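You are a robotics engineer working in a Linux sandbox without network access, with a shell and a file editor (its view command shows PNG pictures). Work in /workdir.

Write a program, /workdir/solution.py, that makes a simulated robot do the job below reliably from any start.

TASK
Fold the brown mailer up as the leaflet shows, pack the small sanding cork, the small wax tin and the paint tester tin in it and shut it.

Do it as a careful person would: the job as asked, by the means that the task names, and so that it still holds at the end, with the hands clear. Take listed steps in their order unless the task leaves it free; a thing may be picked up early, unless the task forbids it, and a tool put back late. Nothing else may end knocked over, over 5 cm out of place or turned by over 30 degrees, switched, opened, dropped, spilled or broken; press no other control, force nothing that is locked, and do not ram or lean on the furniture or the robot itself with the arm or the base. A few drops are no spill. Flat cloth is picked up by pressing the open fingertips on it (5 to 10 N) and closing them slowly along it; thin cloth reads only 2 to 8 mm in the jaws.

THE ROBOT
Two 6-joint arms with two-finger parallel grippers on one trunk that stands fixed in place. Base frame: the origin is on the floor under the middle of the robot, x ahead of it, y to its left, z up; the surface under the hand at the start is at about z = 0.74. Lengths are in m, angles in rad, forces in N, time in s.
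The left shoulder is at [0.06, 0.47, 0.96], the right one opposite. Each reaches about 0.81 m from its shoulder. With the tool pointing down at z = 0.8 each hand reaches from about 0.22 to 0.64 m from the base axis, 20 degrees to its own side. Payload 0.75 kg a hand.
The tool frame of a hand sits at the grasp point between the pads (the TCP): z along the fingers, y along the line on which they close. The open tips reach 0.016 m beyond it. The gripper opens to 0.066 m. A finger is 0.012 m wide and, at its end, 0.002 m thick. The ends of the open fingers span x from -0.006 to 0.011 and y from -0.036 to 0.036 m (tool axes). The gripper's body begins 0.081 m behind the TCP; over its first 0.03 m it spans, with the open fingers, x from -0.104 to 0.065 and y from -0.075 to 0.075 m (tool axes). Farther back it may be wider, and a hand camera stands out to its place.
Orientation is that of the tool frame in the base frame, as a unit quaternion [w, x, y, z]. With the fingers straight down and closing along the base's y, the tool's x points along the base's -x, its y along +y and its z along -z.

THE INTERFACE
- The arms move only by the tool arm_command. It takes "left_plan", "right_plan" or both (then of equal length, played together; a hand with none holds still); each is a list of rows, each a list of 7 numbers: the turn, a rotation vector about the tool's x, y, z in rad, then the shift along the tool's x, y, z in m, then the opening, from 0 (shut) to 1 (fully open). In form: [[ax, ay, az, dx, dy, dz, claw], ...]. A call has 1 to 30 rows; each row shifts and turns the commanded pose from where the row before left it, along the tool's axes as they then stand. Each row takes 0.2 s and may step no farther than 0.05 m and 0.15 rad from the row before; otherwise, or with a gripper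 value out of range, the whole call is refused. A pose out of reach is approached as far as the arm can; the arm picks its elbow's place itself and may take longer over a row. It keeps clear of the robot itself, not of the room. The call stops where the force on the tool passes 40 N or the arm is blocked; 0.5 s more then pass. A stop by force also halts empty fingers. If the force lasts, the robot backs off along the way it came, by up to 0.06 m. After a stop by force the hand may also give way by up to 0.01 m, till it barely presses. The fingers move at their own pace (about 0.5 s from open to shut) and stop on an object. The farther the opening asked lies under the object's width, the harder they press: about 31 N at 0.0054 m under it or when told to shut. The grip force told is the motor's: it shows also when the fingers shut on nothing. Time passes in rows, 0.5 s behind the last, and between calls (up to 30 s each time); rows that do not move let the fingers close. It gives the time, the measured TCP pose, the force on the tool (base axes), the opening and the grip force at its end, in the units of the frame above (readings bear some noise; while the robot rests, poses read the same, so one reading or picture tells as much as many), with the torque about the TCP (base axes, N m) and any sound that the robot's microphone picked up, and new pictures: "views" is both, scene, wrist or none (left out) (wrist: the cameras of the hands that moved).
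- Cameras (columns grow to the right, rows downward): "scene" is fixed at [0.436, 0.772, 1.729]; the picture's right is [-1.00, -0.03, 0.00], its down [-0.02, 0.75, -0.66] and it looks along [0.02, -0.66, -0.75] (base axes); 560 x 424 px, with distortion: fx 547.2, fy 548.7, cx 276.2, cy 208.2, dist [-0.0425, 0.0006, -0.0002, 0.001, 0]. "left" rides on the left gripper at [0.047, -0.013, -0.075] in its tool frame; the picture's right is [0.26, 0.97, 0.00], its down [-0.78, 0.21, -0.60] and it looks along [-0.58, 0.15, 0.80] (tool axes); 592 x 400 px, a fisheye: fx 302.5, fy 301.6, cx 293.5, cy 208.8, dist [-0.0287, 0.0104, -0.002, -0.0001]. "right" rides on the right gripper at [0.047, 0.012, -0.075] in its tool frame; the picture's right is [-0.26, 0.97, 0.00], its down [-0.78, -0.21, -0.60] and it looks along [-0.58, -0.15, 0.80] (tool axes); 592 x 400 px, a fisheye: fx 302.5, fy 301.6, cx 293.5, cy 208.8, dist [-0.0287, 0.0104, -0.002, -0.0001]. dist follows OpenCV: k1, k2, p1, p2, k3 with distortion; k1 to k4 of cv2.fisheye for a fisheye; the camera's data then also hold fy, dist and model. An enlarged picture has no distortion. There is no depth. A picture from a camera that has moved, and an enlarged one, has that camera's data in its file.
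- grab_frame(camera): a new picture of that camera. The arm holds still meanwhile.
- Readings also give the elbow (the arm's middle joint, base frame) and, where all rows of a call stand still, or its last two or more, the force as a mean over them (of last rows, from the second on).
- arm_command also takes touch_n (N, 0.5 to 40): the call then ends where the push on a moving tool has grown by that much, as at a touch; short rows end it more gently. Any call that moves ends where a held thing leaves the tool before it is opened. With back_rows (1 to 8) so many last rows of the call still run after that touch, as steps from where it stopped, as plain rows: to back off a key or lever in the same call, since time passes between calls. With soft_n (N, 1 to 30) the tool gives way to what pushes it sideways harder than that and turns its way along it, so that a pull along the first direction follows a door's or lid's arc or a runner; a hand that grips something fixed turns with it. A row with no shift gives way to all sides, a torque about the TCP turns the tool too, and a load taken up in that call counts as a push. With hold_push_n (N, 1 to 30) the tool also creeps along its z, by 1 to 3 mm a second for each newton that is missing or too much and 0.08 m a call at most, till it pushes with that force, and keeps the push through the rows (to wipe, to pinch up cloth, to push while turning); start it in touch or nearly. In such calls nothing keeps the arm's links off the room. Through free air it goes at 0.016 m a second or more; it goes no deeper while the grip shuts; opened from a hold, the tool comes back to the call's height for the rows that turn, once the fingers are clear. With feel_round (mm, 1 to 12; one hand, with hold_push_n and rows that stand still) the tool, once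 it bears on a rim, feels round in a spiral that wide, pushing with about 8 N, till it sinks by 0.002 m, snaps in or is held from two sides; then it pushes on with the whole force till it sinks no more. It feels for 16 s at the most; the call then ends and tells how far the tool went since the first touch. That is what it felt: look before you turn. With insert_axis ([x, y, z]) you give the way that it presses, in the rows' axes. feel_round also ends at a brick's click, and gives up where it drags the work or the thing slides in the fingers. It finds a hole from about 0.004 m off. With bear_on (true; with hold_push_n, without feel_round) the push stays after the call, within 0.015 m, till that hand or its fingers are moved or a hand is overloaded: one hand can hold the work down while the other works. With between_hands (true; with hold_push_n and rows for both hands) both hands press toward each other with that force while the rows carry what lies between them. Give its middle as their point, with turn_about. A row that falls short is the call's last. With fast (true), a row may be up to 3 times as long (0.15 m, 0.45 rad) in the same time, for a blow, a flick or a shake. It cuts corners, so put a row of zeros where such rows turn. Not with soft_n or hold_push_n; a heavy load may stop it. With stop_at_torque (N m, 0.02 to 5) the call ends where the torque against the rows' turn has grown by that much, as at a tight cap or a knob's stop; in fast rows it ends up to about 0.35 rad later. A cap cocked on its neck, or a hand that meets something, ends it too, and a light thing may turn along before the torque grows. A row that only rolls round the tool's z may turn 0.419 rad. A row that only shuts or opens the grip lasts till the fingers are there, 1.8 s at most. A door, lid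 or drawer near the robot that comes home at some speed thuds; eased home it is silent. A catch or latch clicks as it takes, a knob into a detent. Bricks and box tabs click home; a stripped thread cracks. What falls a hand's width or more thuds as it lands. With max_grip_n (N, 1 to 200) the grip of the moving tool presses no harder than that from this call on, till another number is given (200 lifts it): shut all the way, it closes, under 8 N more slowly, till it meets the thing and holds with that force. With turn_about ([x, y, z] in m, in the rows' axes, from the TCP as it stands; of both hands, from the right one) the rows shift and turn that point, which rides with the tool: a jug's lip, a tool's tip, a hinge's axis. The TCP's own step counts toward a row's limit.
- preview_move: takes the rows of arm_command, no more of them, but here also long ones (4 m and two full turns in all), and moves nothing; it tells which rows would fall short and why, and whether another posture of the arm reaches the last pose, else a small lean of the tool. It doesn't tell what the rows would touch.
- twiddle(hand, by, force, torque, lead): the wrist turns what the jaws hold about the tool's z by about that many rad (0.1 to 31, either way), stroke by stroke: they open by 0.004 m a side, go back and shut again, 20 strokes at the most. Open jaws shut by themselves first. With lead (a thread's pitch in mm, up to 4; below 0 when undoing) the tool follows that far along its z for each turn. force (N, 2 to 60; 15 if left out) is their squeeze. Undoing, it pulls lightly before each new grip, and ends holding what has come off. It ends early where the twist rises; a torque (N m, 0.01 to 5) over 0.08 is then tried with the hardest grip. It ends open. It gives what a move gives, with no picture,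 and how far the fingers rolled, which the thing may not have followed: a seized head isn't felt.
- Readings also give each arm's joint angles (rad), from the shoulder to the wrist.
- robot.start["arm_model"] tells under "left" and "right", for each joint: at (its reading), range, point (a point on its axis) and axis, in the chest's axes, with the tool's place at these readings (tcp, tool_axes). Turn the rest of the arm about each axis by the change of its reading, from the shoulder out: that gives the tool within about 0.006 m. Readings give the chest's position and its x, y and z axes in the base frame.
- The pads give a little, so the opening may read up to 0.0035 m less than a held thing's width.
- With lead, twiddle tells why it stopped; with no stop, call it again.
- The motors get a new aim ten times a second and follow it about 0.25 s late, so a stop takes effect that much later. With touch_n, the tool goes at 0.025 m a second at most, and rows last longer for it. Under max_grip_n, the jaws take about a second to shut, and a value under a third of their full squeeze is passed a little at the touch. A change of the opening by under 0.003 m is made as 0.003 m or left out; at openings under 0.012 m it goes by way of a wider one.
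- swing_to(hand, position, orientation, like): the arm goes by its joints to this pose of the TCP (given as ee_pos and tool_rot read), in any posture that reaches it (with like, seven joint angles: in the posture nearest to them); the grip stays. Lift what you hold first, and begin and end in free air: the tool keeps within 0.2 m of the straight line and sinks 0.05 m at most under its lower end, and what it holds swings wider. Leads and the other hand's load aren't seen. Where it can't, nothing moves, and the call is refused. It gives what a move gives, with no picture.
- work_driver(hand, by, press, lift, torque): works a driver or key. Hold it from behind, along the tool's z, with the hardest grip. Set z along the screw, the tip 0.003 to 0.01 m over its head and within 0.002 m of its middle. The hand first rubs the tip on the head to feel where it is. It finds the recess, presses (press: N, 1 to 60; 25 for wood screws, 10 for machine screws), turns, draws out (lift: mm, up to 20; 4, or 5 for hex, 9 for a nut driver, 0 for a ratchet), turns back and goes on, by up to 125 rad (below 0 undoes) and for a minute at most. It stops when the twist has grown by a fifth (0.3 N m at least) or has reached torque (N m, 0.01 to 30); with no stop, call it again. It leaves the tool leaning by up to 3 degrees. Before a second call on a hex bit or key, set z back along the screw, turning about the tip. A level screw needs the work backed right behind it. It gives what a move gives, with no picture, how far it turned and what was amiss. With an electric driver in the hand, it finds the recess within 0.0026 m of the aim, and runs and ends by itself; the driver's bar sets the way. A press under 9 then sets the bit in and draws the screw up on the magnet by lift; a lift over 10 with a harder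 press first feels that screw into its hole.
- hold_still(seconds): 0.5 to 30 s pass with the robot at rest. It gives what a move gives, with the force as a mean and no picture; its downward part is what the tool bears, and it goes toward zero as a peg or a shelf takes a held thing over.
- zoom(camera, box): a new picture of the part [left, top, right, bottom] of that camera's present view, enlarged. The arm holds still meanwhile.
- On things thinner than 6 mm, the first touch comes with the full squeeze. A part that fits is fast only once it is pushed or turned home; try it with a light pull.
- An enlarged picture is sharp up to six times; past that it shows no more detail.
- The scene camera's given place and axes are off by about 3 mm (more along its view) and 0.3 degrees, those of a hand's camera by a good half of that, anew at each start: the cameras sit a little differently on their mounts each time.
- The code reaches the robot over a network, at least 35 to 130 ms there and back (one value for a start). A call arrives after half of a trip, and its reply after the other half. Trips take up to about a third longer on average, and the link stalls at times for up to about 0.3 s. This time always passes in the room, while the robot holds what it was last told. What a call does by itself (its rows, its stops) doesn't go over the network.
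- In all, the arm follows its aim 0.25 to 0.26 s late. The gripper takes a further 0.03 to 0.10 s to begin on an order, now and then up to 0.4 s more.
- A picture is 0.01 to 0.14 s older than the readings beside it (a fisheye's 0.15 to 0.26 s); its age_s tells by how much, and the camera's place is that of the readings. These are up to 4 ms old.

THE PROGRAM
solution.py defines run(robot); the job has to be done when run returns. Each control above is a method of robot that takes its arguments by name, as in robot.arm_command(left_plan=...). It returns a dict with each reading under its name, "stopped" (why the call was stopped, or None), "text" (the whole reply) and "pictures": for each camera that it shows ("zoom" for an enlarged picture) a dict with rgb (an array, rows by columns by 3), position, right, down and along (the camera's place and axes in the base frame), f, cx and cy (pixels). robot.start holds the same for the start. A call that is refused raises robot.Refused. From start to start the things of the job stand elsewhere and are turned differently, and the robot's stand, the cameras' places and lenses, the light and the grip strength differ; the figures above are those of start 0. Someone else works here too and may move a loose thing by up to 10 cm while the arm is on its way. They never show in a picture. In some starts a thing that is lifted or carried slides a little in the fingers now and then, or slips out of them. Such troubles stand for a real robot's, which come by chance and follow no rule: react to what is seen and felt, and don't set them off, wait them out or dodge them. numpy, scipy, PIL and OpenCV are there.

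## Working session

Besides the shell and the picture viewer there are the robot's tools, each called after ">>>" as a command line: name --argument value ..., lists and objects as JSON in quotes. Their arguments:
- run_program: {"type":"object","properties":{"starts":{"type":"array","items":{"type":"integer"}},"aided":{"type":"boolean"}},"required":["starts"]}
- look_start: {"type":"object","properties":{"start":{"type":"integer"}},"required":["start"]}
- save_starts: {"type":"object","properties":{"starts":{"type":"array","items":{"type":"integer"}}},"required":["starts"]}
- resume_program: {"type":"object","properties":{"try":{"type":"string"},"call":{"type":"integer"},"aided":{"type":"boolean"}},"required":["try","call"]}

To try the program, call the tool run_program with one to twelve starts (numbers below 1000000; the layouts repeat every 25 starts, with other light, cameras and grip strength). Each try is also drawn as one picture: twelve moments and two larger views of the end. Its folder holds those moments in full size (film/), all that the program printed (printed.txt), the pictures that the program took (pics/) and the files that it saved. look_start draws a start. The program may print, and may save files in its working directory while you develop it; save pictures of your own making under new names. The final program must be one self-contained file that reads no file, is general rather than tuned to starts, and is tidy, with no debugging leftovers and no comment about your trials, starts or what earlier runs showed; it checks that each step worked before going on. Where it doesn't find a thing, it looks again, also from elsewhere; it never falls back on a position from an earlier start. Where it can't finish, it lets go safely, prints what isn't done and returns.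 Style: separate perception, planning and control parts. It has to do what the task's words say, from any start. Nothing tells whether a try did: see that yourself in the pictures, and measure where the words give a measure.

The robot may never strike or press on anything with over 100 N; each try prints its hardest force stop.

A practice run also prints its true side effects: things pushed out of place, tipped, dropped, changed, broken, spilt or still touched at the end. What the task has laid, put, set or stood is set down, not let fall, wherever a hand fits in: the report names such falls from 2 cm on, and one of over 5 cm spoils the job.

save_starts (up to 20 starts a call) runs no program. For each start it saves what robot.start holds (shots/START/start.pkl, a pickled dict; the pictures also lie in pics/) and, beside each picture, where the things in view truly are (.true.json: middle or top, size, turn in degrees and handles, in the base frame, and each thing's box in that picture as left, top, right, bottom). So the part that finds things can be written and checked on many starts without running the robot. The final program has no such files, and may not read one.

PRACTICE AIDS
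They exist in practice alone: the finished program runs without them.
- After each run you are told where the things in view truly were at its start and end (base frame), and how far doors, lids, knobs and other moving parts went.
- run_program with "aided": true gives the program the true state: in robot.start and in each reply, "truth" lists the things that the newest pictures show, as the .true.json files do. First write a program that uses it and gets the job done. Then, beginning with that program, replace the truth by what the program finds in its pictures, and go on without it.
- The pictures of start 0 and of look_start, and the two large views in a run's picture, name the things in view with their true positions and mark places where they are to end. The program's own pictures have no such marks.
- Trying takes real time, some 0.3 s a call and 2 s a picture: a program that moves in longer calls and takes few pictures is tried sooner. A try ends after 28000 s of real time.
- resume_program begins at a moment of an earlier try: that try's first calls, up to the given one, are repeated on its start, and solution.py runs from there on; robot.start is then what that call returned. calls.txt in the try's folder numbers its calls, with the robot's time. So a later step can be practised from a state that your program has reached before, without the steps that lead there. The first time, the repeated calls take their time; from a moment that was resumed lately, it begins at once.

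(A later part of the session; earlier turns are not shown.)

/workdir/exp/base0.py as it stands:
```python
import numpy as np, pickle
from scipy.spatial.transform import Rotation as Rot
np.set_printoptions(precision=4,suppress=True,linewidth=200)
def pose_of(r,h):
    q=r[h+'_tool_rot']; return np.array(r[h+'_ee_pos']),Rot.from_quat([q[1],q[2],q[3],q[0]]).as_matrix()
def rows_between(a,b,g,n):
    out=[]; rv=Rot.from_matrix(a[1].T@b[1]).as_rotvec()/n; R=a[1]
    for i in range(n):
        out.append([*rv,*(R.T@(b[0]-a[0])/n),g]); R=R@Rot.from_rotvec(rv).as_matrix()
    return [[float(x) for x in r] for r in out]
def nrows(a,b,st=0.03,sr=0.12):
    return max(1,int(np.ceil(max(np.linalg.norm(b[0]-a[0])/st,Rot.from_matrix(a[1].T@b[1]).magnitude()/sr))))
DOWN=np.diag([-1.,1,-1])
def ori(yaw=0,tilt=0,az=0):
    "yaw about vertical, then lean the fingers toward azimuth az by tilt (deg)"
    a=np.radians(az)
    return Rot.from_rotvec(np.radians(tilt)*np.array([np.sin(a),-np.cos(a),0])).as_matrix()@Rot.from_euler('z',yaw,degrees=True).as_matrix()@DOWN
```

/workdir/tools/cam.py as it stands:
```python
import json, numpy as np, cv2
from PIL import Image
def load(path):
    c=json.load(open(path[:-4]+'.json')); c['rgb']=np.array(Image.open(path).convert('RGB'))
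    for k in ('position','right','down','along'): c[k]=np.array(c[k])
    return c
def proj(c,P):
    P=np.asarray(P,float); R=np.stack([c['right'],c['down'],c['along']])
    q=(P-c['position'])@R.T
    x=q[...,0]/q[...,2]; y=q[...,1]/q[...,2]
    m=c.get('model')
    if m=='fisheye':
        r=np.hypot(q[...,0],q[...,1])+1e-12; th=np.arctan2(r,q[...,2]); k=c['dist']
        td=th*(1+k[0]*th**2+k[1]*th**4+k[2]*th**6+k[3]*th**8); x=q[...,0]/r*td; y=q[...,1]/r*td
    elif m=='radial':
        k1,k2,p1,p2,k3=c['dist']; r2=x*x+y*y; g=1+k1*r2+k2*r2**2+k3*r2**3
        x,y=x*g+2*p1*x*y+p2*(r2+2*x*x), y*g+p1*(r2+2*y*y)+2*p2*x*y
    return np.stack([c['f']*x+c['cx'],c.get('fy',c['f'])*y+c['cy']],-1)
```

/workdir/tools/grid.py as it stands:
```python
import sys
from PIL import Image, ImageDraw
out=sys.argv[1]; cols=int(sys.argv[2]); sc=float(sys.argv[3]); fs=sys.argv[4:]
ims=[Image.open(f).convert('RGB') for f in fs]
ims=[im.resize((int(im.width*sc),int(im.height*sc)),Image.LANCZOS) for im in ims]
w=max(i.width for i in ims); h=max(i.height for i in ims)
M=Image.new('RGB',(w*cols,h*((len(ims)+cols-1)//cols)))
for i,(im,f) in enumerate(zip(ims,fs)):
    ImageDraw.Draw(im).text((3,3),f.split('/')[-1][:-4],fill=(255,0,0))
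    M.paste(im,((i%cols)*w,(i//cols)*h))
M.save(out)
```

>>> run_program --starts '[24]' --aided true

```text
start 24: the program ran to its end; ended at 26 s after 23 calls; force stops 0; side effects: none; picture: runs/005_start24/film.png
truly, at the start (base frame, m): brown mailer middle [0.424, -0.118, 0.742], turned 178.0 degrees; small sanding cork middle [0.47, 0.074, 0.749], turned -117.0 degrees; brown mailer inside top [0.424, -0.122, 0.743], turned 178.0 degrees; small wax tin middle [0.506, 0.216, 0.75], turned -59.0 degrees; paint tester tin middle [0.332, 0.167, 0.753], turned 177.0 degrees; brown mailer right wall top middle [0.274, -0.113, 0.742], turned to -0.0 degrees (shut 90.0, open 0.0); brown mailer right outer wall middle [0.306, -0.114, 0.742], turned to -0.0 degrees (shut 90.0, open 0.0); brown mailer front wall middle [0.426, -0.035, 0.742], turned to -0.0 degrees (shut 90.0, open 0.0); brown mailer right inner wall middle [0.242, -0.112, 0.742], turned to -0.0 degrees (shut 90.0, open 0.0); brown mailer right front ear middle [0.318, -0.033, 0.742], turned to -0.0 degrees (shut 90.0, open 0.0); brown mailer right back ear middle [0.313, -0.196, 0.742], turned to -0.0 degrees (shut 90.0, open 0.0); brown mailer left front ear middle [0.535, -0.04, 0.742], turned to -0.0 degrees (shut 90.0, open 0.0); brown mailer back wall middle [0.421, -0.201, 0.742], turned to -0.0 degrees (shut 90.0, open 0.0); brown mailer right lid wing middle [0.32, -0.28, 0.742], turned to -0.0 degrees (shut 90.0, open 0.0); brown mailer lid middle [0.419, -0.282, 0.742], turned to 0.0 degrees (shut 90.0, open 0.0); brown mailer left outer wall middle [0.541, -0.122, 0.742], turned to -0.0 degrees (shut 90.0, open 0.0)
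truly, at the end (base frame, m): brown mailer middle [0.424, -0.118, 0.742], turned 178.0 degrees; small sanding cork middle [0.47, 0.074, 0.749], turned -117.0 degrees; brown mailer inside top [0.424, -0.122, 0.743], turned 178.0 degrees; small wax tin middle [0.506, 0.216, 0.75], turned -59.0 degrees; paint tester tin middle [0.332, 0.167, 0.753], turned 177.0 degrees; brown mailer right back ear middle [0.313, -0.196, 0.742], turned to -0.0 degrees (shut 90.0, open 0.0); brown mailer back wall middle [0.421, -0.201, 0.742], turned to -0.0 degrees (shut 90.0, open 0.0); brown mailer right outer wall middle [0.306, -0.114, 0.742], turned to -0.0 degrees (shut 90.0, open 0.0); brown mailer right wall top middle [0.274, -0.113, 0.742], turned to -0.0 degrees (shut 90.0, open 0.0); brown mailer right lid wing middle [0.32, -0.28, 0.742], turned to -0.0 degrees (shut 90.0, open 0.0); brown mailer right inner wall middle [0.242, -0.112, 0.742], turned to -0.0 degrees (shut 90.0, open 0.0); brown mailer lid middle [0.419, -0.282, 0.742], turned to 0.0 degrees (shut 90.0, open 0.0); brown mailer right front ear middle [0.318, -0.033, 0.742], turned to -0.0 degrees (shut 90.0, open 0.0); brown mailer front wall middle [0.426, -0.035, 0.742], turned to -0.0 degrees (shut 90.0, open 0.0); brown mailer left back ear middle [0.53, -0.203, 0.742], turned to -0.0 degrees (shut 90.0, open 0.0); brown mailer left outer wall middle [0.541, -0.122, 0.742], turned to -0.0 degrees (shut 90.0, open 0.0)
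truly, parts that move: brown mailer right wall top turns from 90 (shut) to 0 (open) degrees: -0 at the start, -0 to -0 on the way, -0 at the end; brown mailer right outer wall turns from 90 (shut) to 0 (open) degrees: -0 at the start, -0 to -0 on the way, -0 at the end; brown mailer front wall turns from 90 (shut) to 0 (open) degrees: -0 at the start, -0 to -0 on the way, -0 at the end; brown mailer right inner wall turns from 90 (shut) to 0 (open) degrees: -0 at the start, -0 to -0 on the way, -0 at the end; brown mailer right front ear turns from 90 (shut) to 0 (open) degrees: -0 at the start, -0 to -0 on the way, -0 at the end; brown mailer right back ear turns from 90 (shut) to 0 (open) degrees: -0 at the start, -0 to -0 on the way, -0 at the end; brown mailer left front ear turns from 90 (shut) to 0 (open) degrees: -0 at the start, -0 to -0 on the way, -0 at the end; brown mailer back wall turns from 90 (shut) to 0 (open) degrees: -0 at the start, -0 to -0 on the way, -0 at the end
 0.05, 0.02], 'yaw': -59.0, 'tilt': 0, 'foot_top_z': [0.74, 0.76]}, {'name': 'paint tester tin', 'centre': [0.332, 0.167, 0.753], 'size': [0.044, 0.044, 0.026], 'yaw': 177.0, 'tilt': 0, 'foot_top_z': [0.74, 0.766]}, {'name': 'brown mailer right back ear', 'centre': [0.313, -0.196, 0.742], 'handles': [[0.294, -0.192, 0.742]], 'moves': 'turns', 'axis': [0.03, 1.0, 0.0], 'pivot': [0.336, -0.199, 0.742], 'now': -0.0, 'shut_open': [90.0, 0.0]}, {'name': 'brown mailer back wall', 'centre': [0.421, -0.201, 0.742], 'moves': 'turns', 'axis': [-1.0, 0.03, 0.0], 'pivot': [0.422, -0.172, 0.742], 'now': -0.0, 'shut_open': [90.0, 0.0]}, {'name': 'brown mailer right outer wall', 'centre': [0.306, -0.114, 0.742], 'moves': 'turns', 'axis': [0.03, 1.0, 0.0], 'pivot': [0.336, -0.115, 0.742], 'now': -0.0, 'shut_open':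 [90.0, 0.0]}, {'name': 'brown mailer right wall top', 'centre': [0.274, -0.113, 0.742], 'moves': 'turns', 'axis': [0.03, 1.0, 0.0], 'pivot': [0.278, -0.113, 0.742], 'now': -0.0, 'shut_open': [90.0, 0.0]}, {'name': 'brown mailer right lid wing', 'centre': [0.32, -0.28, 0.742], 'handles': [[0.3, -0.29, 0.742]], 'moves': 'turns', 'axis': [0.03, 1.0, 0.0], 'pivot': [0.342, -0.278, 0.742], 'now': -0.0, 'shut_open': [90.0, 0.0]}, {'name': 'brown mailer right inner wall', 'centre': [0.242, -0.112, 0.742], 'handles': [[0.221, -0.111, 0.742]], 'moves': 'turns', 'axis': [0.03, 1.0, 0.0], 'pivot': [0.271, -0.113, 0.742], 'now': -0.0, 'shut_open': [90.0, 0.0]}, {'name': 'brown mailer lid', 'centre': [0.419, -0.282, 0.742], 'moves': 'turns', 'axis': [-1.0, 0.03, 0.0], 'pivot': [0.42, -0.23, 0.742], 'now': 0.0, 'shut_open': [90.0, 0.0]}, {'name': 'brown mailer right front ear', 'centre': [0.318, -0.033, 0.742], 'handles': [[0.299, -0.036, 0.742]], 'moves': 'turns', 'axis': [0.03, 1.0, 0.0], 'pivot': [0.342, -0.031, 0.742], 'now': -0.0, 'shut_open': [90.0, 0.0]}, {'name': 'brown mailer front wall', 'centre': [0.426, -0.035, 0.742], 'moves': 'turns', 'axis': [1.0, -0.03, 0.0], 'pivot': [0.426, -0.064, 0.742], 'now': -0.0, 'shut_open': [90.0, 0.0]}, {'name': 'brown mailer left back ear', 'centre': [0.53, -0.203, 0.742], 'handles': [[0.548, -0.2, 0.742]], 'moves': 'turns', 'axis': [-0.03, -1.0, 0.0], 'pivot': [0.506, -0.204, 0.742], 'now': -0.0, 'shut_open': [90.0, 0.0]}, {'name': 'brown mailer left outer wall', 'centre': [0.541, -0.122, 0.742], 'moves': 'turns', 'axis': [-0.03, -1.0, 0.0], 'pivot': [0.512, -0.121, 0.742], 'now': -0.0, 'shut_open': [90.0, 0.0]}], 'pictures': {}}
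```

```bash
cd /workdir; cut -c1-600 runs/005_start24/printed.txt; ls runs/005_start24 runs/005_start24/pics | tr '\n' ' '
cat > tools/rect0.py <<'E'
import sys; sys.path.insert(0,'tools')
from cam import *
import glob
a=np.radians(178+90); c0=np.array([0.424,-0.118])
S=3
us=np.arange(-125*S,285*S)/S/1000; vs=np.arange(225*S,-225*S,-1)/S/1000
U,V=np.meshgrid(us,vs)
P=np.stack([c0[0]+np.cos(a)*U-np.sin(a)*V,c0[1]+np.sin(a)*U+np.cos(a)*V,U*0+0.743],-1)
out=np.zeros(U.shape+(3,),np.uint8)
for f in sorted(glob.glob('runs/005_start24/pics/*zoom.png')):
    c=load(f); px=proj(c,P).astype(np.float32); h,w=c['rgb'].shape[:2]
    ok=(px[...,0]>1)&(px[...,0]<w-2)&(px[...,1]>1)&(px[...,1]<h-2)
    out[ok]=cv2.remap(c['rgb'],px[...,0],px[...,1],cv2.INTER_CUBIC)[ok]
Image.fromarray(out).save('view/rect_raw.png')
Image.fromarray(out).save('view/a.png')
E
python3 tools/rect0.py; python3 tools/grid.py view/b.png 3 0.9 $(ls runs/005_start24/pics/*right.png | tail -6)
```

```text
left 8 2.2 None err [ 1.4 -0.5  0.3] [-0.3438  0.1146  0.2292] F [8.0, -1.9, 1.5] [0.232, -0.173, 0.0, 1.965, 0.009, 1.349, 0.234]
t: 2.2
left_ee_pos: [0.3514, 0.3995, 1.0003]
left_tool_rot: [-0.001, -0.002, 1.0, -0.003]
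left_ft_force: [8.0, -1.9, 1.5]
left_torque: [0.02, -0.19, 0.04]
left_width: 0.0659
left_finger_force: 0.0
left_joint angles: [0.232, -0.173, 0.0, 1.965, 0.009, 1.349, 0.234]
left_elbow: [0.0671, 0.4681, 1.2658]
right_ee_pos: [0.277, -0.0806, 1.0549]
right_tool_rot: [-0.004, -0.002, 1.0, -0.008]
right_ft_force: [0.8, -0.6, -0.1]
right_torque: [0.06, 0.05, 0.02]
right_width: 0.0659
right_finger_force: 0.0
right_joint angles: [1.063, 0.319, 0.0, 1.157, 0.0, 1.682, 1.058]
right_elbow: [0.1329, -0.338, 1.226]
left joints allow a turn about the tool's z of: [3.142, -2.793]
chest position: [0.0002, -0.0, 0.9599]
chest axes: [[1.0, 0.0, 0.0], [0.0, 1.0, 0.0], [0.0, 0.0, 1.0]] dict_keys(['stopped', 'text', 't', 'left_ee_pos', 'left_tool_rot', 'left_ft_force', 'left_torque', 'left_width', 'left_finger_force', 'left_joint angles', 'left_elbow', 'right_ee_pos', 'right_tool_rot', 'right_ft_force', 'right_torque', 'right_width', 'right_finger_force', 'right_joint angles', 'right_elbow', "left joints allow a turn about the tool's z of", 'chest position', 'chest axes', 'truth', 'pictures'])
right 7 4.1 None err [1.8 2.7 0.3] [ 0.2292 -0.2292  0.1146] F [1.3, 7.1, 4.9] [1.351, -0.258, 0.0, 1.712, -0.002, 1.682, 1.347]
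4.96 times; it has an f, cx and cy of its own
right 10 7.2 None err [-3.5 -2.9  1.4] [-0.2292  0.4584 -0.1146] F [-7.2, -6.5, -1.9] [0.819, 0.3, 0.0, 1.532, 0.003, 1.316, 0.819]
right 1 8.0 None err [-3.3 -2.4  1.4] [-0.1146  0.3438 -0.1146] F [-5.4, -7.0, -1.6] [0.819, 0.302, 0.0, 1.531, 0.003, 1.316, 0.817]
right 1 8.8 None err [-3.1 -2.3  1.5] [-0.1146  0.3438 -0.1146] F [-6.0, -6.4, -0.2] [0.819, 0.302, 0.0, 1.531, 0.003, 1.316, 0.817]
right 2 9.7 None err [0.2 1.6 6.4] [ 0.4584 -0.3438 -0.1146] F [0.6, 1.4, 3.2] [0.819, 0.356, 0.0, 1.604, 0.003, 1.171, 0.817]
right 2 10.7 None err [ -2.5  -3.  -10.2] [-1.0313  1.1458  0.    ] F [-0.7, 0.3, -4.9] [0.815, 0.326, 0.0, 1.534, 0.003, 1.307, 0.813]
right 2 11.7 None err [-2.4 -3.7  0.3] [0.     0.1146 0.2292] F [-7.2, -8.7, -1.2] [0.887, 0.426, 0.0, 1.342, 0.003, 1.375, 0.883]
right 2 12.6 None err [-0.4 -0.1 -5.8] [-0.4584  0.6875 -0.1146] F [8.4, 8.2, 0.3] [0.817, 0.328, 0.0, 1.517, 0.003, 1.312, 0.817]
right 9 15.0 None err [ 0.2 -1.1 -6.1] [-0.5002  0.6372 -0.4108] F [4.3, 4.5, -0.6] [0.815, 0.326, 0.0, 1.52, 0.0, 1.312, -0.225]
right 5 16.6 None err [2.7 2.2 7.7] [ 0.2738 -0.2754  0.0935] F [0.3, 1.1, 3.5] [0.747, 0.298, 0.0, 1.998, 0.066, 0.316, -0.36]
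right 15 20.1 None err [1.3 1.5 4.6] [ 0.5696 -0.3278  0.1303] F [2.0, 1.2, 2.5] [0.745, 0.302, 0.0, 2.011, 0.087, 0.295, 1.365]
right 9 22.5 None err [-1.8  0.   0.6] [0.4862 0.1621 0.3242] F [-8.8, -5.2, 0.0] [0.511, 0.461, 0.0, 1.641, 0.01, 1.037, 2.07]
right 14 25.9 None err [ -0.6  -1.8 -11.4] [-1.0312  1.375  -0.2292] F [0.5, 0.5, -5.1] [0.813, 0.337, 0.0, 1.524, 0.007, 1.312, 0.815]
{'stopped': None, 'text': 'right hand would fall short: row 1, 2 (row 1: the arm is stretched; short by 0.124 m and 0.0 rad; no clear posture reaches the last pose from here)', 'right hand would fall short': 'row 1, 2 (row 1: the arm is stretched; short by 0.124 m and 0.0 rad; no clear posture reaches the last pose from here)', 'truth': [{'name': 'brown mailer', 'centre': [0.424, -0.118, 0.742], 'size': [0.176, 0.108, 0.003], 'yaw': 178.0, 'tilt': 0, 'foot_top_z': [0.74, 0.743]}, {'name': 'small sanding cork', 'centre': [0.47, 0.074, 0.749], 'size': [0.044, 0.068, 0.019], 'yaw': -117.0, 'tilt'
runs/005_start24: calls.txt film film.png log.pkl pics printed.txt solution.py  runs/005_start24/pics: 000_left.json 000_left.png 000_right.json 000_right.png 000_scene.json 000_scene.png 003_zoom.json 003_zoom.png 004_zoom.json 004_zoom.png 005_zoom.json 005_zoom.png 006_zoom.json 006_zoom.png 007_zoom.json 007_zoom.png 008_zoom.json 008_zoom.png 009_zoom.json 009_zoom.png 010_zoom.json 010_zoom.png 011_right.json 011_right.png 013_right.json 013_right.png 014_right.json 014_right.png 015_right.json 015_right.png 016_right.json 016_right.png 017_right.json 017_right.png 018_right.json 018_right.png 020_right.json 020_right.png 021_right.json 021_right.png 022_right.json 022_right.png 024_right.json 024_right.png 025_right.json 025_right.png 
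```

View /workdir/view/a.png

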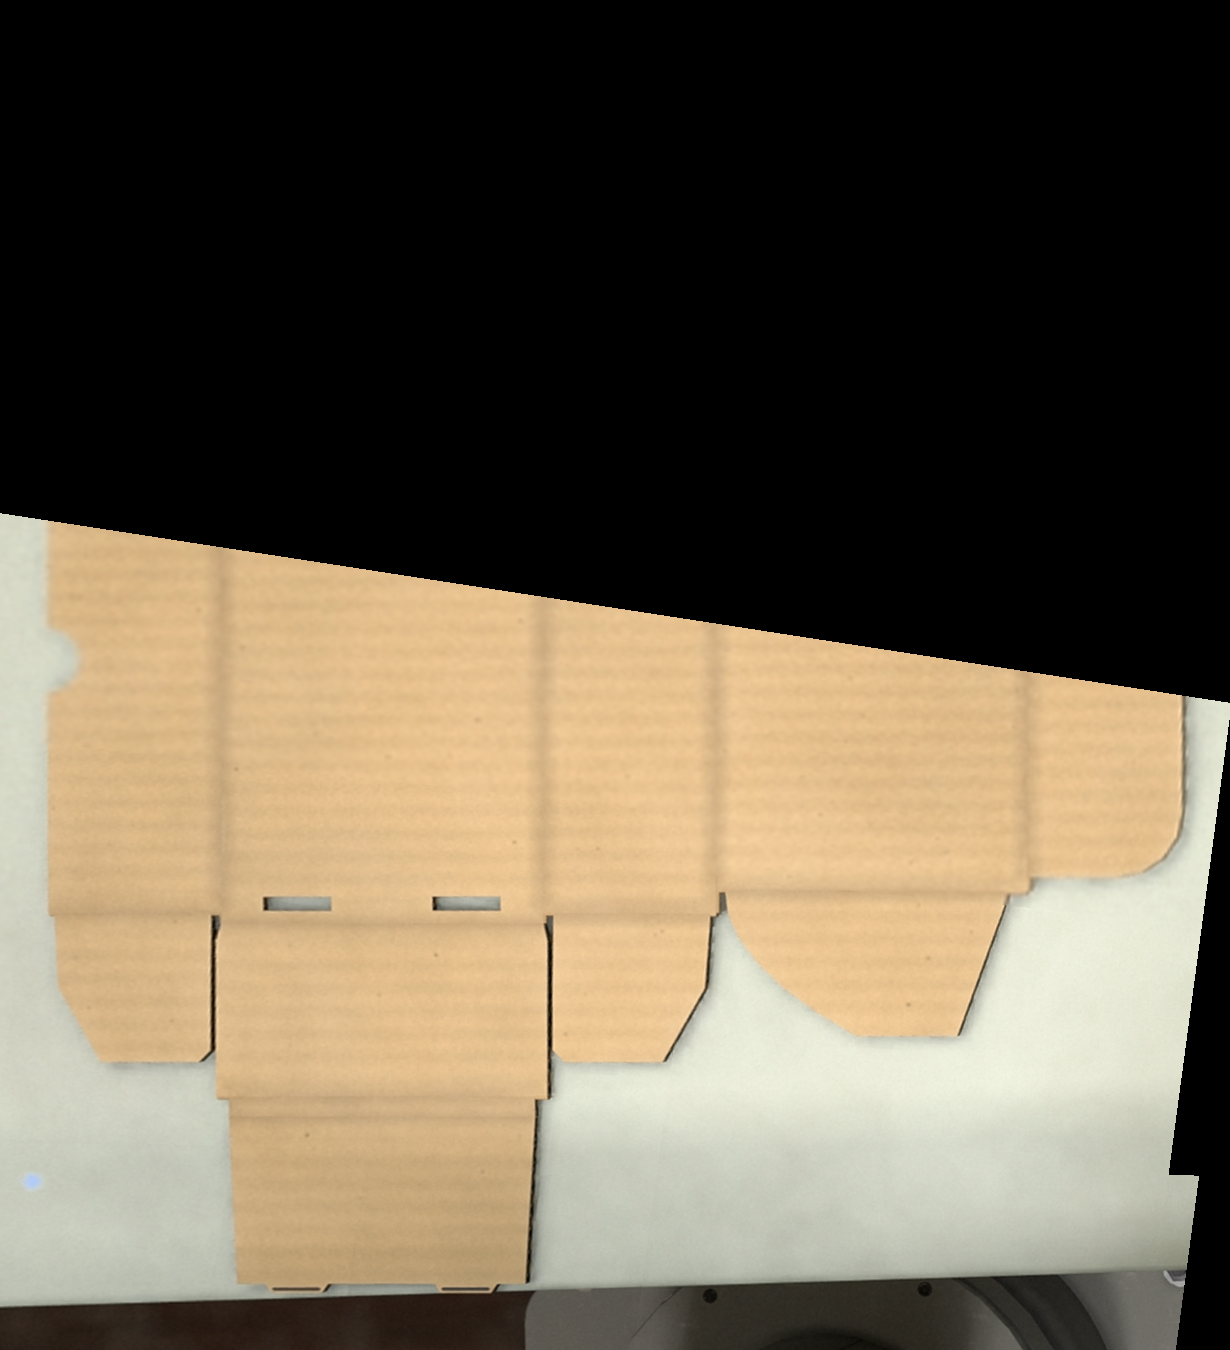

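View /workdir/view/b.png

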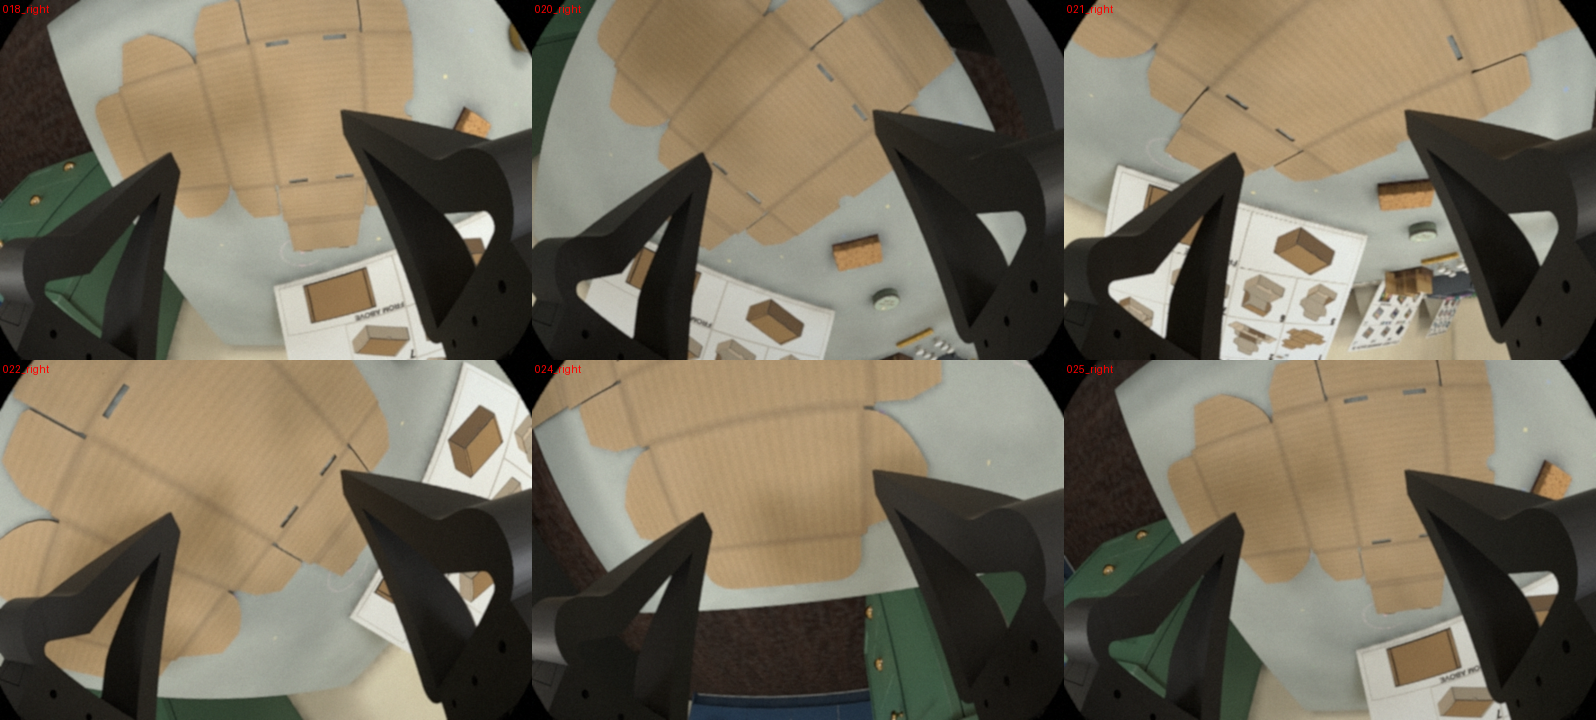

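```bash
cd /workdir
cat > tools/fit0.py <<'E'
import sys,pickle; sys.path.insert(0,'tools'); sys.path.insert(0,'exp')
from cam import *
from base0 import *
from scipy.ndimage import map_coordinates
from scipy.optimize import least_squares
half=[(-101.5,0),(-104.5,7.4),(-112,10.5),(-112,85),(-109.2,85),(-108.2,109.3),(-93.7,133.7),(-61,133.7),(-57,129.7),(-55,129.7),(-55,146.2),(-51,146.2),(-48,207.7),(-39,207.7),(-37,210.7),(-20,210.7),(-18,207.7),(18,207.7),(20,210.7),(37,210.7),(39,207.7),(48,207.7),(51,146.2),(55,146.2),(55,129.7),(57,129.7),(61,133.7),(93.7,133.7),(108.2,109.3),(109.2,85),(112,85),(112,77),(114,77),(116,87.3),(122.3,97.3),(130.7,107),(143,116.7),(158,125.3),(191.7,125.3),(208.5,77),(216,77),(216,72.3),(246.7,72.3),(254.4,70.8),(260.8,66.4),(265.2,60),(266.7,52.3)]
OUT=np.array(half+[(u,-v) for u,v in half[:0:-1]])/1000
SL=[np.array([(a*17.3,b*79),(a*39.7,b*79),(a*39.7,b*83.7),(a*17.3,b*83.7)])[::a*b]/1000 for a in(1,-1) for b in (1,-1)]
def samples(polys,step=0.004):
    P=[];N=[]
    for poly in polys:
        for a,b in zip(poly,np.roll(poly,-1,0)):
            L=np.linalg.norm(b-a); n=int(L/step)
            if L<0.009: continue
            for s in (np.arange(n)+.5)/n: P.append(a+(b-a)*s); N.append(np.array([-(b-a)[1],(b-a)[0]])/L)
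    return np.array(P),np.array(N)
SP,SN=samples([OUT])
def fit(c,mp,dbg=None):
    a=mp[2]; R2=np.array([[np.cos(a),-np.sin(a)],[np.sin(a),np.cos(a)]])
    P=np.c_[SP@R2.T+mp[:2],np.full(len(SP),0.7428)]; N=np.c_[SN@R2.T,np.zeros(len(SP))]
    T=np.cross(N,[0,0,1])
    im=cv2.GaussianBlur(c['rgb'].astype(np.float32),(0,0),0.7); s=im.sum(2)
    ch=(im[...,0]-im[...,2])/(s+60)
    ok=cv2.erode((cv2.GaussianBlur(s,(0,0),2)>230).astype(np.uint8),np.ones((7,7)))
    R0=np.stack([c['right'],c['down'],c['along']],1)
    def cam(x):
        R=Rot.from_rotvec(x[3:]).as_matrix()@R0; d=dict(c); d.update(position=c['position']+x[:3],right=R[:,0],down=R[:,1],along=R[:,2]); return d
    x=np.zeros(6)
    dm=im[...,0]-im[...,2]
    for it,rng in enumerate([40,40,30,20,12,8,5,4,4]):
        k=cam(x); p=proj(k,P); t=proj(k,P+T*1e-4)-p; t/=np.linalg.norm(t,axis=1)[:,None]; n=np.c_[-t[:,1],t[:,0]]
        n*=np.sign(((proj(k,P+N*1e-4)-p)*n).sum(1))[:,None]
        ds=np.arange(-rng,rng+.1,.25 if rng<10 else 1); q=p[:,None]+n[:,None]*ds[None,:,None]
        samp=lambda I,q: map_coordinates(I,[q[...,1],q[...,0]],order=1,cval=0)
        I=ch if rng>10 else dm/500
        g=(samp(I,q-n[:,None]*1.2)-samp(I,q+n[:,None]*1.2))*samp(ok.astype(np.float32),q)
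        j=g.argmax(1); good=(g.max(1)>0.03)&(j>0)&(j<len(ds)-1); tg=p+n*ds[j][:,None]
        f=lambda x: np.r_[((proj(cam(x),P[good])-tg[good])*n[good]).sum(1),x[:3]/(0.001 if it<2 else 0.01 if it<5 else .1)]
        r=least_squares(f,x,loss='cauchy',f_scale=max(0.5,rng/8),x_scale=[1e-3]*3+[.005]*3); x=r.x
    if dbg is not None:
        o=c['rgb'].copy()
        for pp,gd in zip(proj(cam(x),P),good):
            if abs(pp).max()<2000: cv2.circle(o,(int(round(pp[0])),int(round(pp[1]))),0,(0,0,255) if gd else (255,0,0),-1)
        dbg.append(o)
    return x,good.sum(),np.median(abs(r.fun))
if __name__=='__main__':
    log=pickle.load(open('runs/005_start24/log.pkl','rb')); dbg=[]
    for r in log:
        c=r['pictures']['right']; x,n,e=fit(c,np.array([0.4237,-0.118,np.radians(268.2)]),dbg)
        p,R=pose_of(r,'right'); pt=c['position']+x[:3]+Rot.from_rotvec(x[3:]).apply(p-c['position'])
        print(n,round(e,2),'dTCP',np.round((pt-p)*1000,1),'rot',np.round(np.degrees(x[3:]),2),'tool: ',np.round(R.T@(pt-p)*1000,1),np.round(np.degrees(R.T@x[3:]),2))
    Image.fromarray(np.vstack([np.hstack(dbg[6:9]),np.hstack(dbg[9:12])])).save('view/a.png')
E
time python3 tools/fit0.py; grep -o '"position[^]]*]' runs/005_start24/pics/02[0-5]_right.json | head -3
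```

```text
234 0.25 dTCP [-2.9 -8.6  1.4] rot [-3.43  1.36  2.66] tool:  [ 2.8 -8.6 -1.3] [ 3.45  1.34 -2.64]
227 0.24 dTCP [ 6.8 -7.4 -4.5] rot [-3.4   1.39  2.5 ] tool:  [-6.8 -7.4  4.5] [ 3.42  1.37 -2.48]
225 0.24 dTCP [ 6.6 -7.5 -4.2] rot [-3.44  1.42  2.5 ] tool:  [-6.7 -7.5  4.2] [ 3.46  1.4  -2.48]
215 0.25 dTCP [ 6.5 -7.6  6.8] rot [-3.47  1.4   2.64] tool:  [-6.5 -7.5 -6.8] [ 3.46  1.42 -2.65]
221 0.25 dTCP [  6.4  -6.6 -12.7] rot [-3.43  1.52  2.66] tool:  [-6.6 -6.4 12.7] [ 3.48  1.47 -2.62]
226 0.24 dTCP [  8.  -16.4  -4.1] rot [-3.43  1.24  2.2 ] tool:  [ -8.  -16.5   4.1] [ 3.43  1.26 -2.19]
226 0.25 dTCP [ 6.6  2.3 -4.6] rot [-3.45  1.42  2.69] tool:  [-6.7  2.4  4.5] [ 3.49  1.4  -2.65]
197 0.25 dTCP [ 3.6 -6.9 -4.3] rot [-3.38  1.78  0.73] tool:  [ 4.1 -6.6  4.3] [ 0.19  3.82 -0.71]
160 0.25 dTCP [-1.9 -4.4 -4.1] rot [-5.49  3.35  3.84] tool:  [ 6.2 -0.2  1.3] [-2.24  5.87 -4.07]
174 0.25 dTCP [ 4.8 -4.3 -8.3] rot [-4.44  0.74  4.72] tool:  [-6.1 -4.4  7.3] [ 3.65  0.48 -5.38]
137 0.23 dTCP [ 3.5 -2.4 -4. ] rot [-2.83  1.37  4.51] tool:  [-2.4  3.5  4. ] [ 1.42 -2.84 -4.49]
216 0.25 dTCP [ 10.  -10.4  -7.1] rot [-3.38  1.44  0.22] tool:  [-10.2 -10.3   7. ] [ 3.39  1.42 -0.16]
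runs/005_start24/pics/020_right.json:"position": [0.326, -0.1837, 1.0205]
runs/005_start24/pics/021_right.json:"position": [0.3455, -0.2035, 0.8985]
runs/005_start24/pics/022_right.json:"position": [0.3451, -0.1359, 0.9241]
real	0m1.693s
user	0m1.752s
sys	0m0.100s
```

```bash
cd /workdir; cat >> exp/base0.py <<'E'
SG={'left':-1,'right':1}
def Rz(a): c,s=np.cos(a),np.sin(a); return np.array([[c,-s,0],[s,c,0],[0,0,1]])
def Ry(a): c,s=np.cos(a),np.sin(a); return np.array([[c,0,s],[0,1,0],[-s,0,c]])
def qof(r,h):
    q=np.array(r[h+'_joint angles'])[[0,1,3,4,5,6]]; return q*[SG[h],1,1,SG[h],1,SG[h]]
def fk(q,h):
    p=np.array([0.06,-0.47*SG[h],0.96]); R=Rz(q[0])@Ry(q[1]); p=p+R@[0.05955,0,0.3]; R=R@Ry(q[2]); p=p+R@[0,0,.3]
    R=R@Rz(q[3])@Ry(q[4])@Rz(q[5]); return p+R@[0,0,.1998],R
def ik(p,R,h):
    w=p-R[:,2]*.1998-[0.06,-0.47*SG[h],0.96]; a=np.arctan2(w[1],w[0]); r=np.hypot(w[0],w[1]); d=np.hypot(r,w[2]); L=np.hypot(.05955,.3)
    if d>L+.3-.004: return None
    e=np.arccos((d*d-L*L-.09)/(2*L*.3)); b=np.arctan2(r,w[2])-np.arctan2(.3*np.sin(e),L+.3*np.cos(e)); o=np.arctan2(.05955,.3)
    M=(Rz(a)@Ry(b+e)).T@R
    return np.array([a,b-o,e+o,np.arctan2(M[1,2],M[0,2]),np.arccos(M[2,2]),np.arctan2(M[2,1],-M[2,0])])
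E
cat exp/base0.py > solution.py; cat >> solution.py <<'E'
def run(robot):
    log=[]; rng=np.random.default_rng(1)
    cmd={h:pose_of(robot.start,h) for h in ('left','right')}
    def go(h,p,R,g=1,**k):
        b=(np.array(p,float),R); n=min(28,nrows(cmd[h],b,.04,.14))
        r=robot.arm_command(**{h+'_plan':rows_between(cmd[h],b,g,n)+[[0,0,0,0,0,0,g]]*2},**k); r['from']=cmd[h]; cmd[h]=b; r['cmd']=b; r['hand']=h
        return r
    go('left',[0.35,0.45,1.0],DOWN)
    for h in ('right','left'):
        k=0
        while k<24:
            R=ori(SG[h]*55+rng.uniform(-100,100),rng.uniform(0,45),SG[h]*55+rng.uniform(-130,130))
            look=R@[-.58,-.15*SG[h],.8]
            if look[2]>-0.6: continue
            d=(R[:,2]+look*.6); d/=-d[2]
            p=np.array([0.35,-0.05,0.74])+np.r_[rng.uniform(-.08,.08,2),0]-d*rng.uniform(.09,.2)
            q=ik(p,R,h)
            if q is None or q[4]<0.3 or abs(q[3])>1.6 or abs(q[5])>2.3 or (p-R[:,2]*.15)[0]<0.2: continue
            r=go(h,p,R,views='wrist'); log.append(r); k+=1
            if r['stopped']: print(r['stopped'])
        if h=='right':
            for yaw in (0,90):
              for g in (0,1):
                r=go(h,[0.36,-0.1,0.88],ori(yaw,38,-90+180),g)
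                r=robot.zoom(camera='scene',box=[80,90,280,290]); 
        go(h,[0.35,-0.45*SG[h],1.0],DOWN)
    pickle.dump(log,open('log.pkl','wb'))
E
```

```text
(no output)
```

>>> run_program --starts '[19,12]' --aided true

```text
start 19: the program ran to its end; ended at 170 s after 59 calls; force stops 0; side effects: none; picture: runs/006_start19/film.png
truly, at the start (base frame, m): brown mailer middle [0.297, -0.059, 0.741], turned -90.0 degrees; small sanding cork middle [0.324, 0.331, 0.749], turned 111.0 degrees; brown mailer inside top [0.301, -0.059, 0.743], turned -90.0 degrees; small wax tin middle [0.401, 0.208, 0.75], turned 74.0 degrees; paint tester tin middle [0.493, 0.274, 0.753], turned -133.0 degrees; brown mailer back wall middle [0.38, -0.059, 0.741], turned to -0.0 degrees (shut 90.0, open 0.0); brown mailer left back ear middle [0.378, 0.05, 0.741], turned to 0.0 degrees (shut 90.0, open 0.0); brown mailer left outer wall middle [0.296, 0.058, 0.741], turned to -0.0 degrees (shut 90.0, open 0.0); brown mailer left wall top middle [0.296, 0.091, 0.741], turned to 0.0 degrees (shut 90.0, open 0.0); brown mailer lid middle [0.461, -0.059, 0.741], turned to -0.0 degrees (shut 90.0, open 0.0); brown mailer left lid wing middle [0.461, 0.04, 0.741], turned to 0.0 degrees (shut 90.0, open 0.0); brown mailer front wall middle [0.214, -0.059, 0.741], turned to -0.0 degrees (shut 90.0, open 0.0); brown mailer left inner wall middle [0.296, 0.123, 0.741], turned to 0.0 degrees (shut 90.0, open 0.0); brown mailer left front ear middle [0.215, 0.049, 0.741], turned to -0.0 degrees (shut 90.0, open 0.0); brown mailer right back ear middle [0.378, -0.167, 0.741], turned to 0.0 degrees (shut 90.0, open 0.0); brown mailer right outer wall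 middle [0.297, -0.177, 0.741], turned to -0.0 degrees (shut 90.0, open 0.0)
truly, at the end (base frame, m): brown mailer middle [0.297, -0.059, 0.741], turned -90.0 degrees; small sanding cork middle [0.324, 0.331, 0.749], turned 111.0 degrees; brown mailer inside top [0.301, -0.059, 0.743], turned -90.0 degrees; small wax tin middle [0.401, 0.208, 0.75], turned 74.0 degrees; paint tester tin middle [0.493, 0.274, 0.753], turned -133.0 degrees; brown mailer right inner wall middle [0.297, -0.241, 0.741], turned to 0.0 degrees (shut 90.0, open 0.0); gilt ornament middle [0.555, 0.555, 0.746], turned 0.0 degrees; white china knob middle [0.522, 0.639, 0.752], turned -90.0 degrees; brown mailer right wall top middle [0.297, -0.209, 0.741], turned to 0.0 degrees (shut 90.0, open 0.0); brown mailer right outer wall middle [0.297, -0.177, 0.741], turned to -0.0 degrees (shut 90.0, open 0.0); brown mailer right back ear middle [0.378, -0.167, 0.741], turned to 0.0 degrees (shut 90.0, open 0.0); white china knob middle [0.58, 0.639, 0.752], turned -90.0 degrees; brown mailer right front ear middle [0.215, -0.168, 0.741], turned to -0.0 degrees (shut 90.0, open 0.0); brown mailer right lid wing middle [0.462, -0.157, 0.741], turned to 0.0 degrees (shut 90.0, open 0.0); brown mailer left inner wall middle [0.296, 0.123, 0.741], turned to 0.0 degrees (shut 90.0, open 0.0); short divider middle [0.645, 0.665, 0.781], turned -90.0 degrees
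truly, parts that move: brown mailer back wall turns from 90 (shut) to 0 (open) degrees: -0 at the start, -0 to -0 on the way, -0 at the end; brown mailer left back ear turns from 90 (shut) to 0 (open) degrees: 0 at the start, 0 to 0 on the way, 0 at the end; brown mailer left outer wall turns from 90 (shut) to 0 (open) degrees: -0 at the start, -0 to -0 on the way, -0 at the end; brown mailer left wall top turns from 90 (shut) to 0 (open) degrees: 0 at the start, 0 to 0 on the way, 0 at the end; brown mailer lid turns from 90 (shut) to 0 (open) degrees: -0 at the start, -0 to -0 on the way, -0 at the end; brown mailer left lid wing turns from 90 (shut) to 0 (open) degrees: 0 at the start, 0 to 0 on the way, 0 at the end; brown mailer front wall turns from 90 (shut) to 0 (open) degrees: -0 at the start, -0 to -0 on the way, -0 at the end; brown mailer left inner wall turns from 90 (shut) to 0 (open) degrees: 0 at the start, 0 to 0 on the way, 0 at the end

start 12: the program ran to its end; ended at 171 s after 59 calls; force stops 0; side effects: none; picture: runs/006_start12/film.png
truly, at the start (base frame, m): brown mailer middle [0.306, -0.081, 0.741], turned -89.0 degrees; small sanding cork middle [0.571, 0.224, 0.749], turned 0.0 degrees; brown mailer inside top [0.31, -0.081, 0.743], turned -89.0 degrees; small wax tin middle [0.425, 0.131, 0.75], turned -33.0 degrees; paint tester tin middle [0.31, 0.177, 0.753], turned 143.0 degrees; brown mailer back wall middle [0.389, -0.079, 0.741], turned to -0.0 degrees (shut 90.0, open 0.0); brown mailer left back ear middle [0.385, 0.03, 0.741], turned to 0.0 degrees (shut 90.0, open 0.0); brown mailer right back ear middle [0.39, -0.187, 0.741], turned to 0.0 degrees (shut 90.0, open 0.0); brown mailer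 lid middle [0.471, -0.077, 0.741], turned to -0.0 degrees (shut 90.0, open 0.0); brown mailer left outer wall middle [0.304, 0.037, 0.741], turned to -0.0 degrees (shut 90.0, open 0.0); brown mailer front wall middle [0.223, -0.082, 0.741], turned to 0.0 degrees (shut 90.0, open 0.0); brown mailer right outer wall middle [0.309, -0.198, 0.741], turned to -0.0 degrees (shut 90.0, open 0.0); brown mailer left inner wall middle [0.302, 0.101, 0.741], turned to 0.0 degrees (shut 90.0, open 0.0); brown mailer left wall top middle [0.303, 0.069, 0.741], turned to 0.0 degrees (shut 90.0, open 0.0); brown mailer right wall top middle [0.309, -0.23, 0.741], turned to 0.0 degrees (shut 90.0, open 0.0); brown mailer left lid wing middle [0.469, 0.021, 0.741], turned to 0.0 degrees (shut 90.0, open 0.0)
truly, at the end (base frame, m): brown mailer middle [0.306, -0.081, 0.741], turned -89.0 degrees; small sanding cork middle [0.571, 0.224, 0.749], turned 0.0 degrees; brown mailer inside top [0.31, -0.081, 0.743], turned -89.0 degrees; small wax tin middle [0.425, 0.131, 0.75], turned -33.0 degrees; paint tester tin middle [0.31, 0.177, 0.753], turned 143.0 degrees; brown mailer right inner wall middle [0.31, -0.262, 0.741], turned to 0.0 degrees (shut 90.0, open 0.0); brown mailer right wall top middle [0.309, -0.23, 0.741], turned to 0.0 degrees (shut 90.0, open 0.0); brown mailer right outer wall middle [0.309, -0.198, 0.741], turned to -0.0 degrees (shut 90.0, open 0.0); brown mailer right back ear middle [0.39, -0.187, 0.741], turned to 0.0 degrees (shut 90.0, open 0.0); brown mailer right front ear middle [0.227, -0.191, 0.741], turned to -0.0 degrees (shut 90.0, open 0.0); brown mailer right lid wing middle [0.473, -0.175, 0.741], turned to 0.0 degrees (shut 90.0, open 0.0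); long divider middle [0.675, 0.615, 0.781], turned -90.0 degrees; brown mailer left inner wall middle [0.302, 0.101, 0.741], turned to 0.0 degrees (shut 90.0, open 0.0)
truly, parts that move: brown mailer back wall turns from 90 (shut) to 0 (open) degrees: -0 at the start, -0 to -0 on the way, -0 at the end; brown mailer left back ear turns from 90 (shut) to 0 (open) degrees: 0 at the start, 0 to 0 on the way, 0 at the end; brown mailer right back ear turns from 90 (shut) to 0 (open) degrees: 0 at the start, 0 to 0 on the way, 0 at the end; brown mailer lid turns from 90 (shut) to 0 (open) degrees: -0 at the start, -0 to -0 on the way, -0 at the end; brown mailer left outer wall turns from 90 (shut) to 0 (open) degrees: -0 at the start, -0 to -0 on the way, -0 at the end; brown mailer front wall turns from 90 (shut) to 0 (open) degrees: 0 at the start, 0 to 0 on the way, 0 at the end; brown mailer right outer wall turns from 90 (shut) to 0 (open) degrees: -0 at the start, -0 to -0 on the way, -0 at the end; brown mailer left inner wall turns from 90 (shut) to 0 (open) degrees: 0 at the start, 0 to 0 on the way, 0 at the end
```

```bash
ls /workdir/runs
```

```text
003_start19
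004_start24
005_start24
006_start12
006_start19
```

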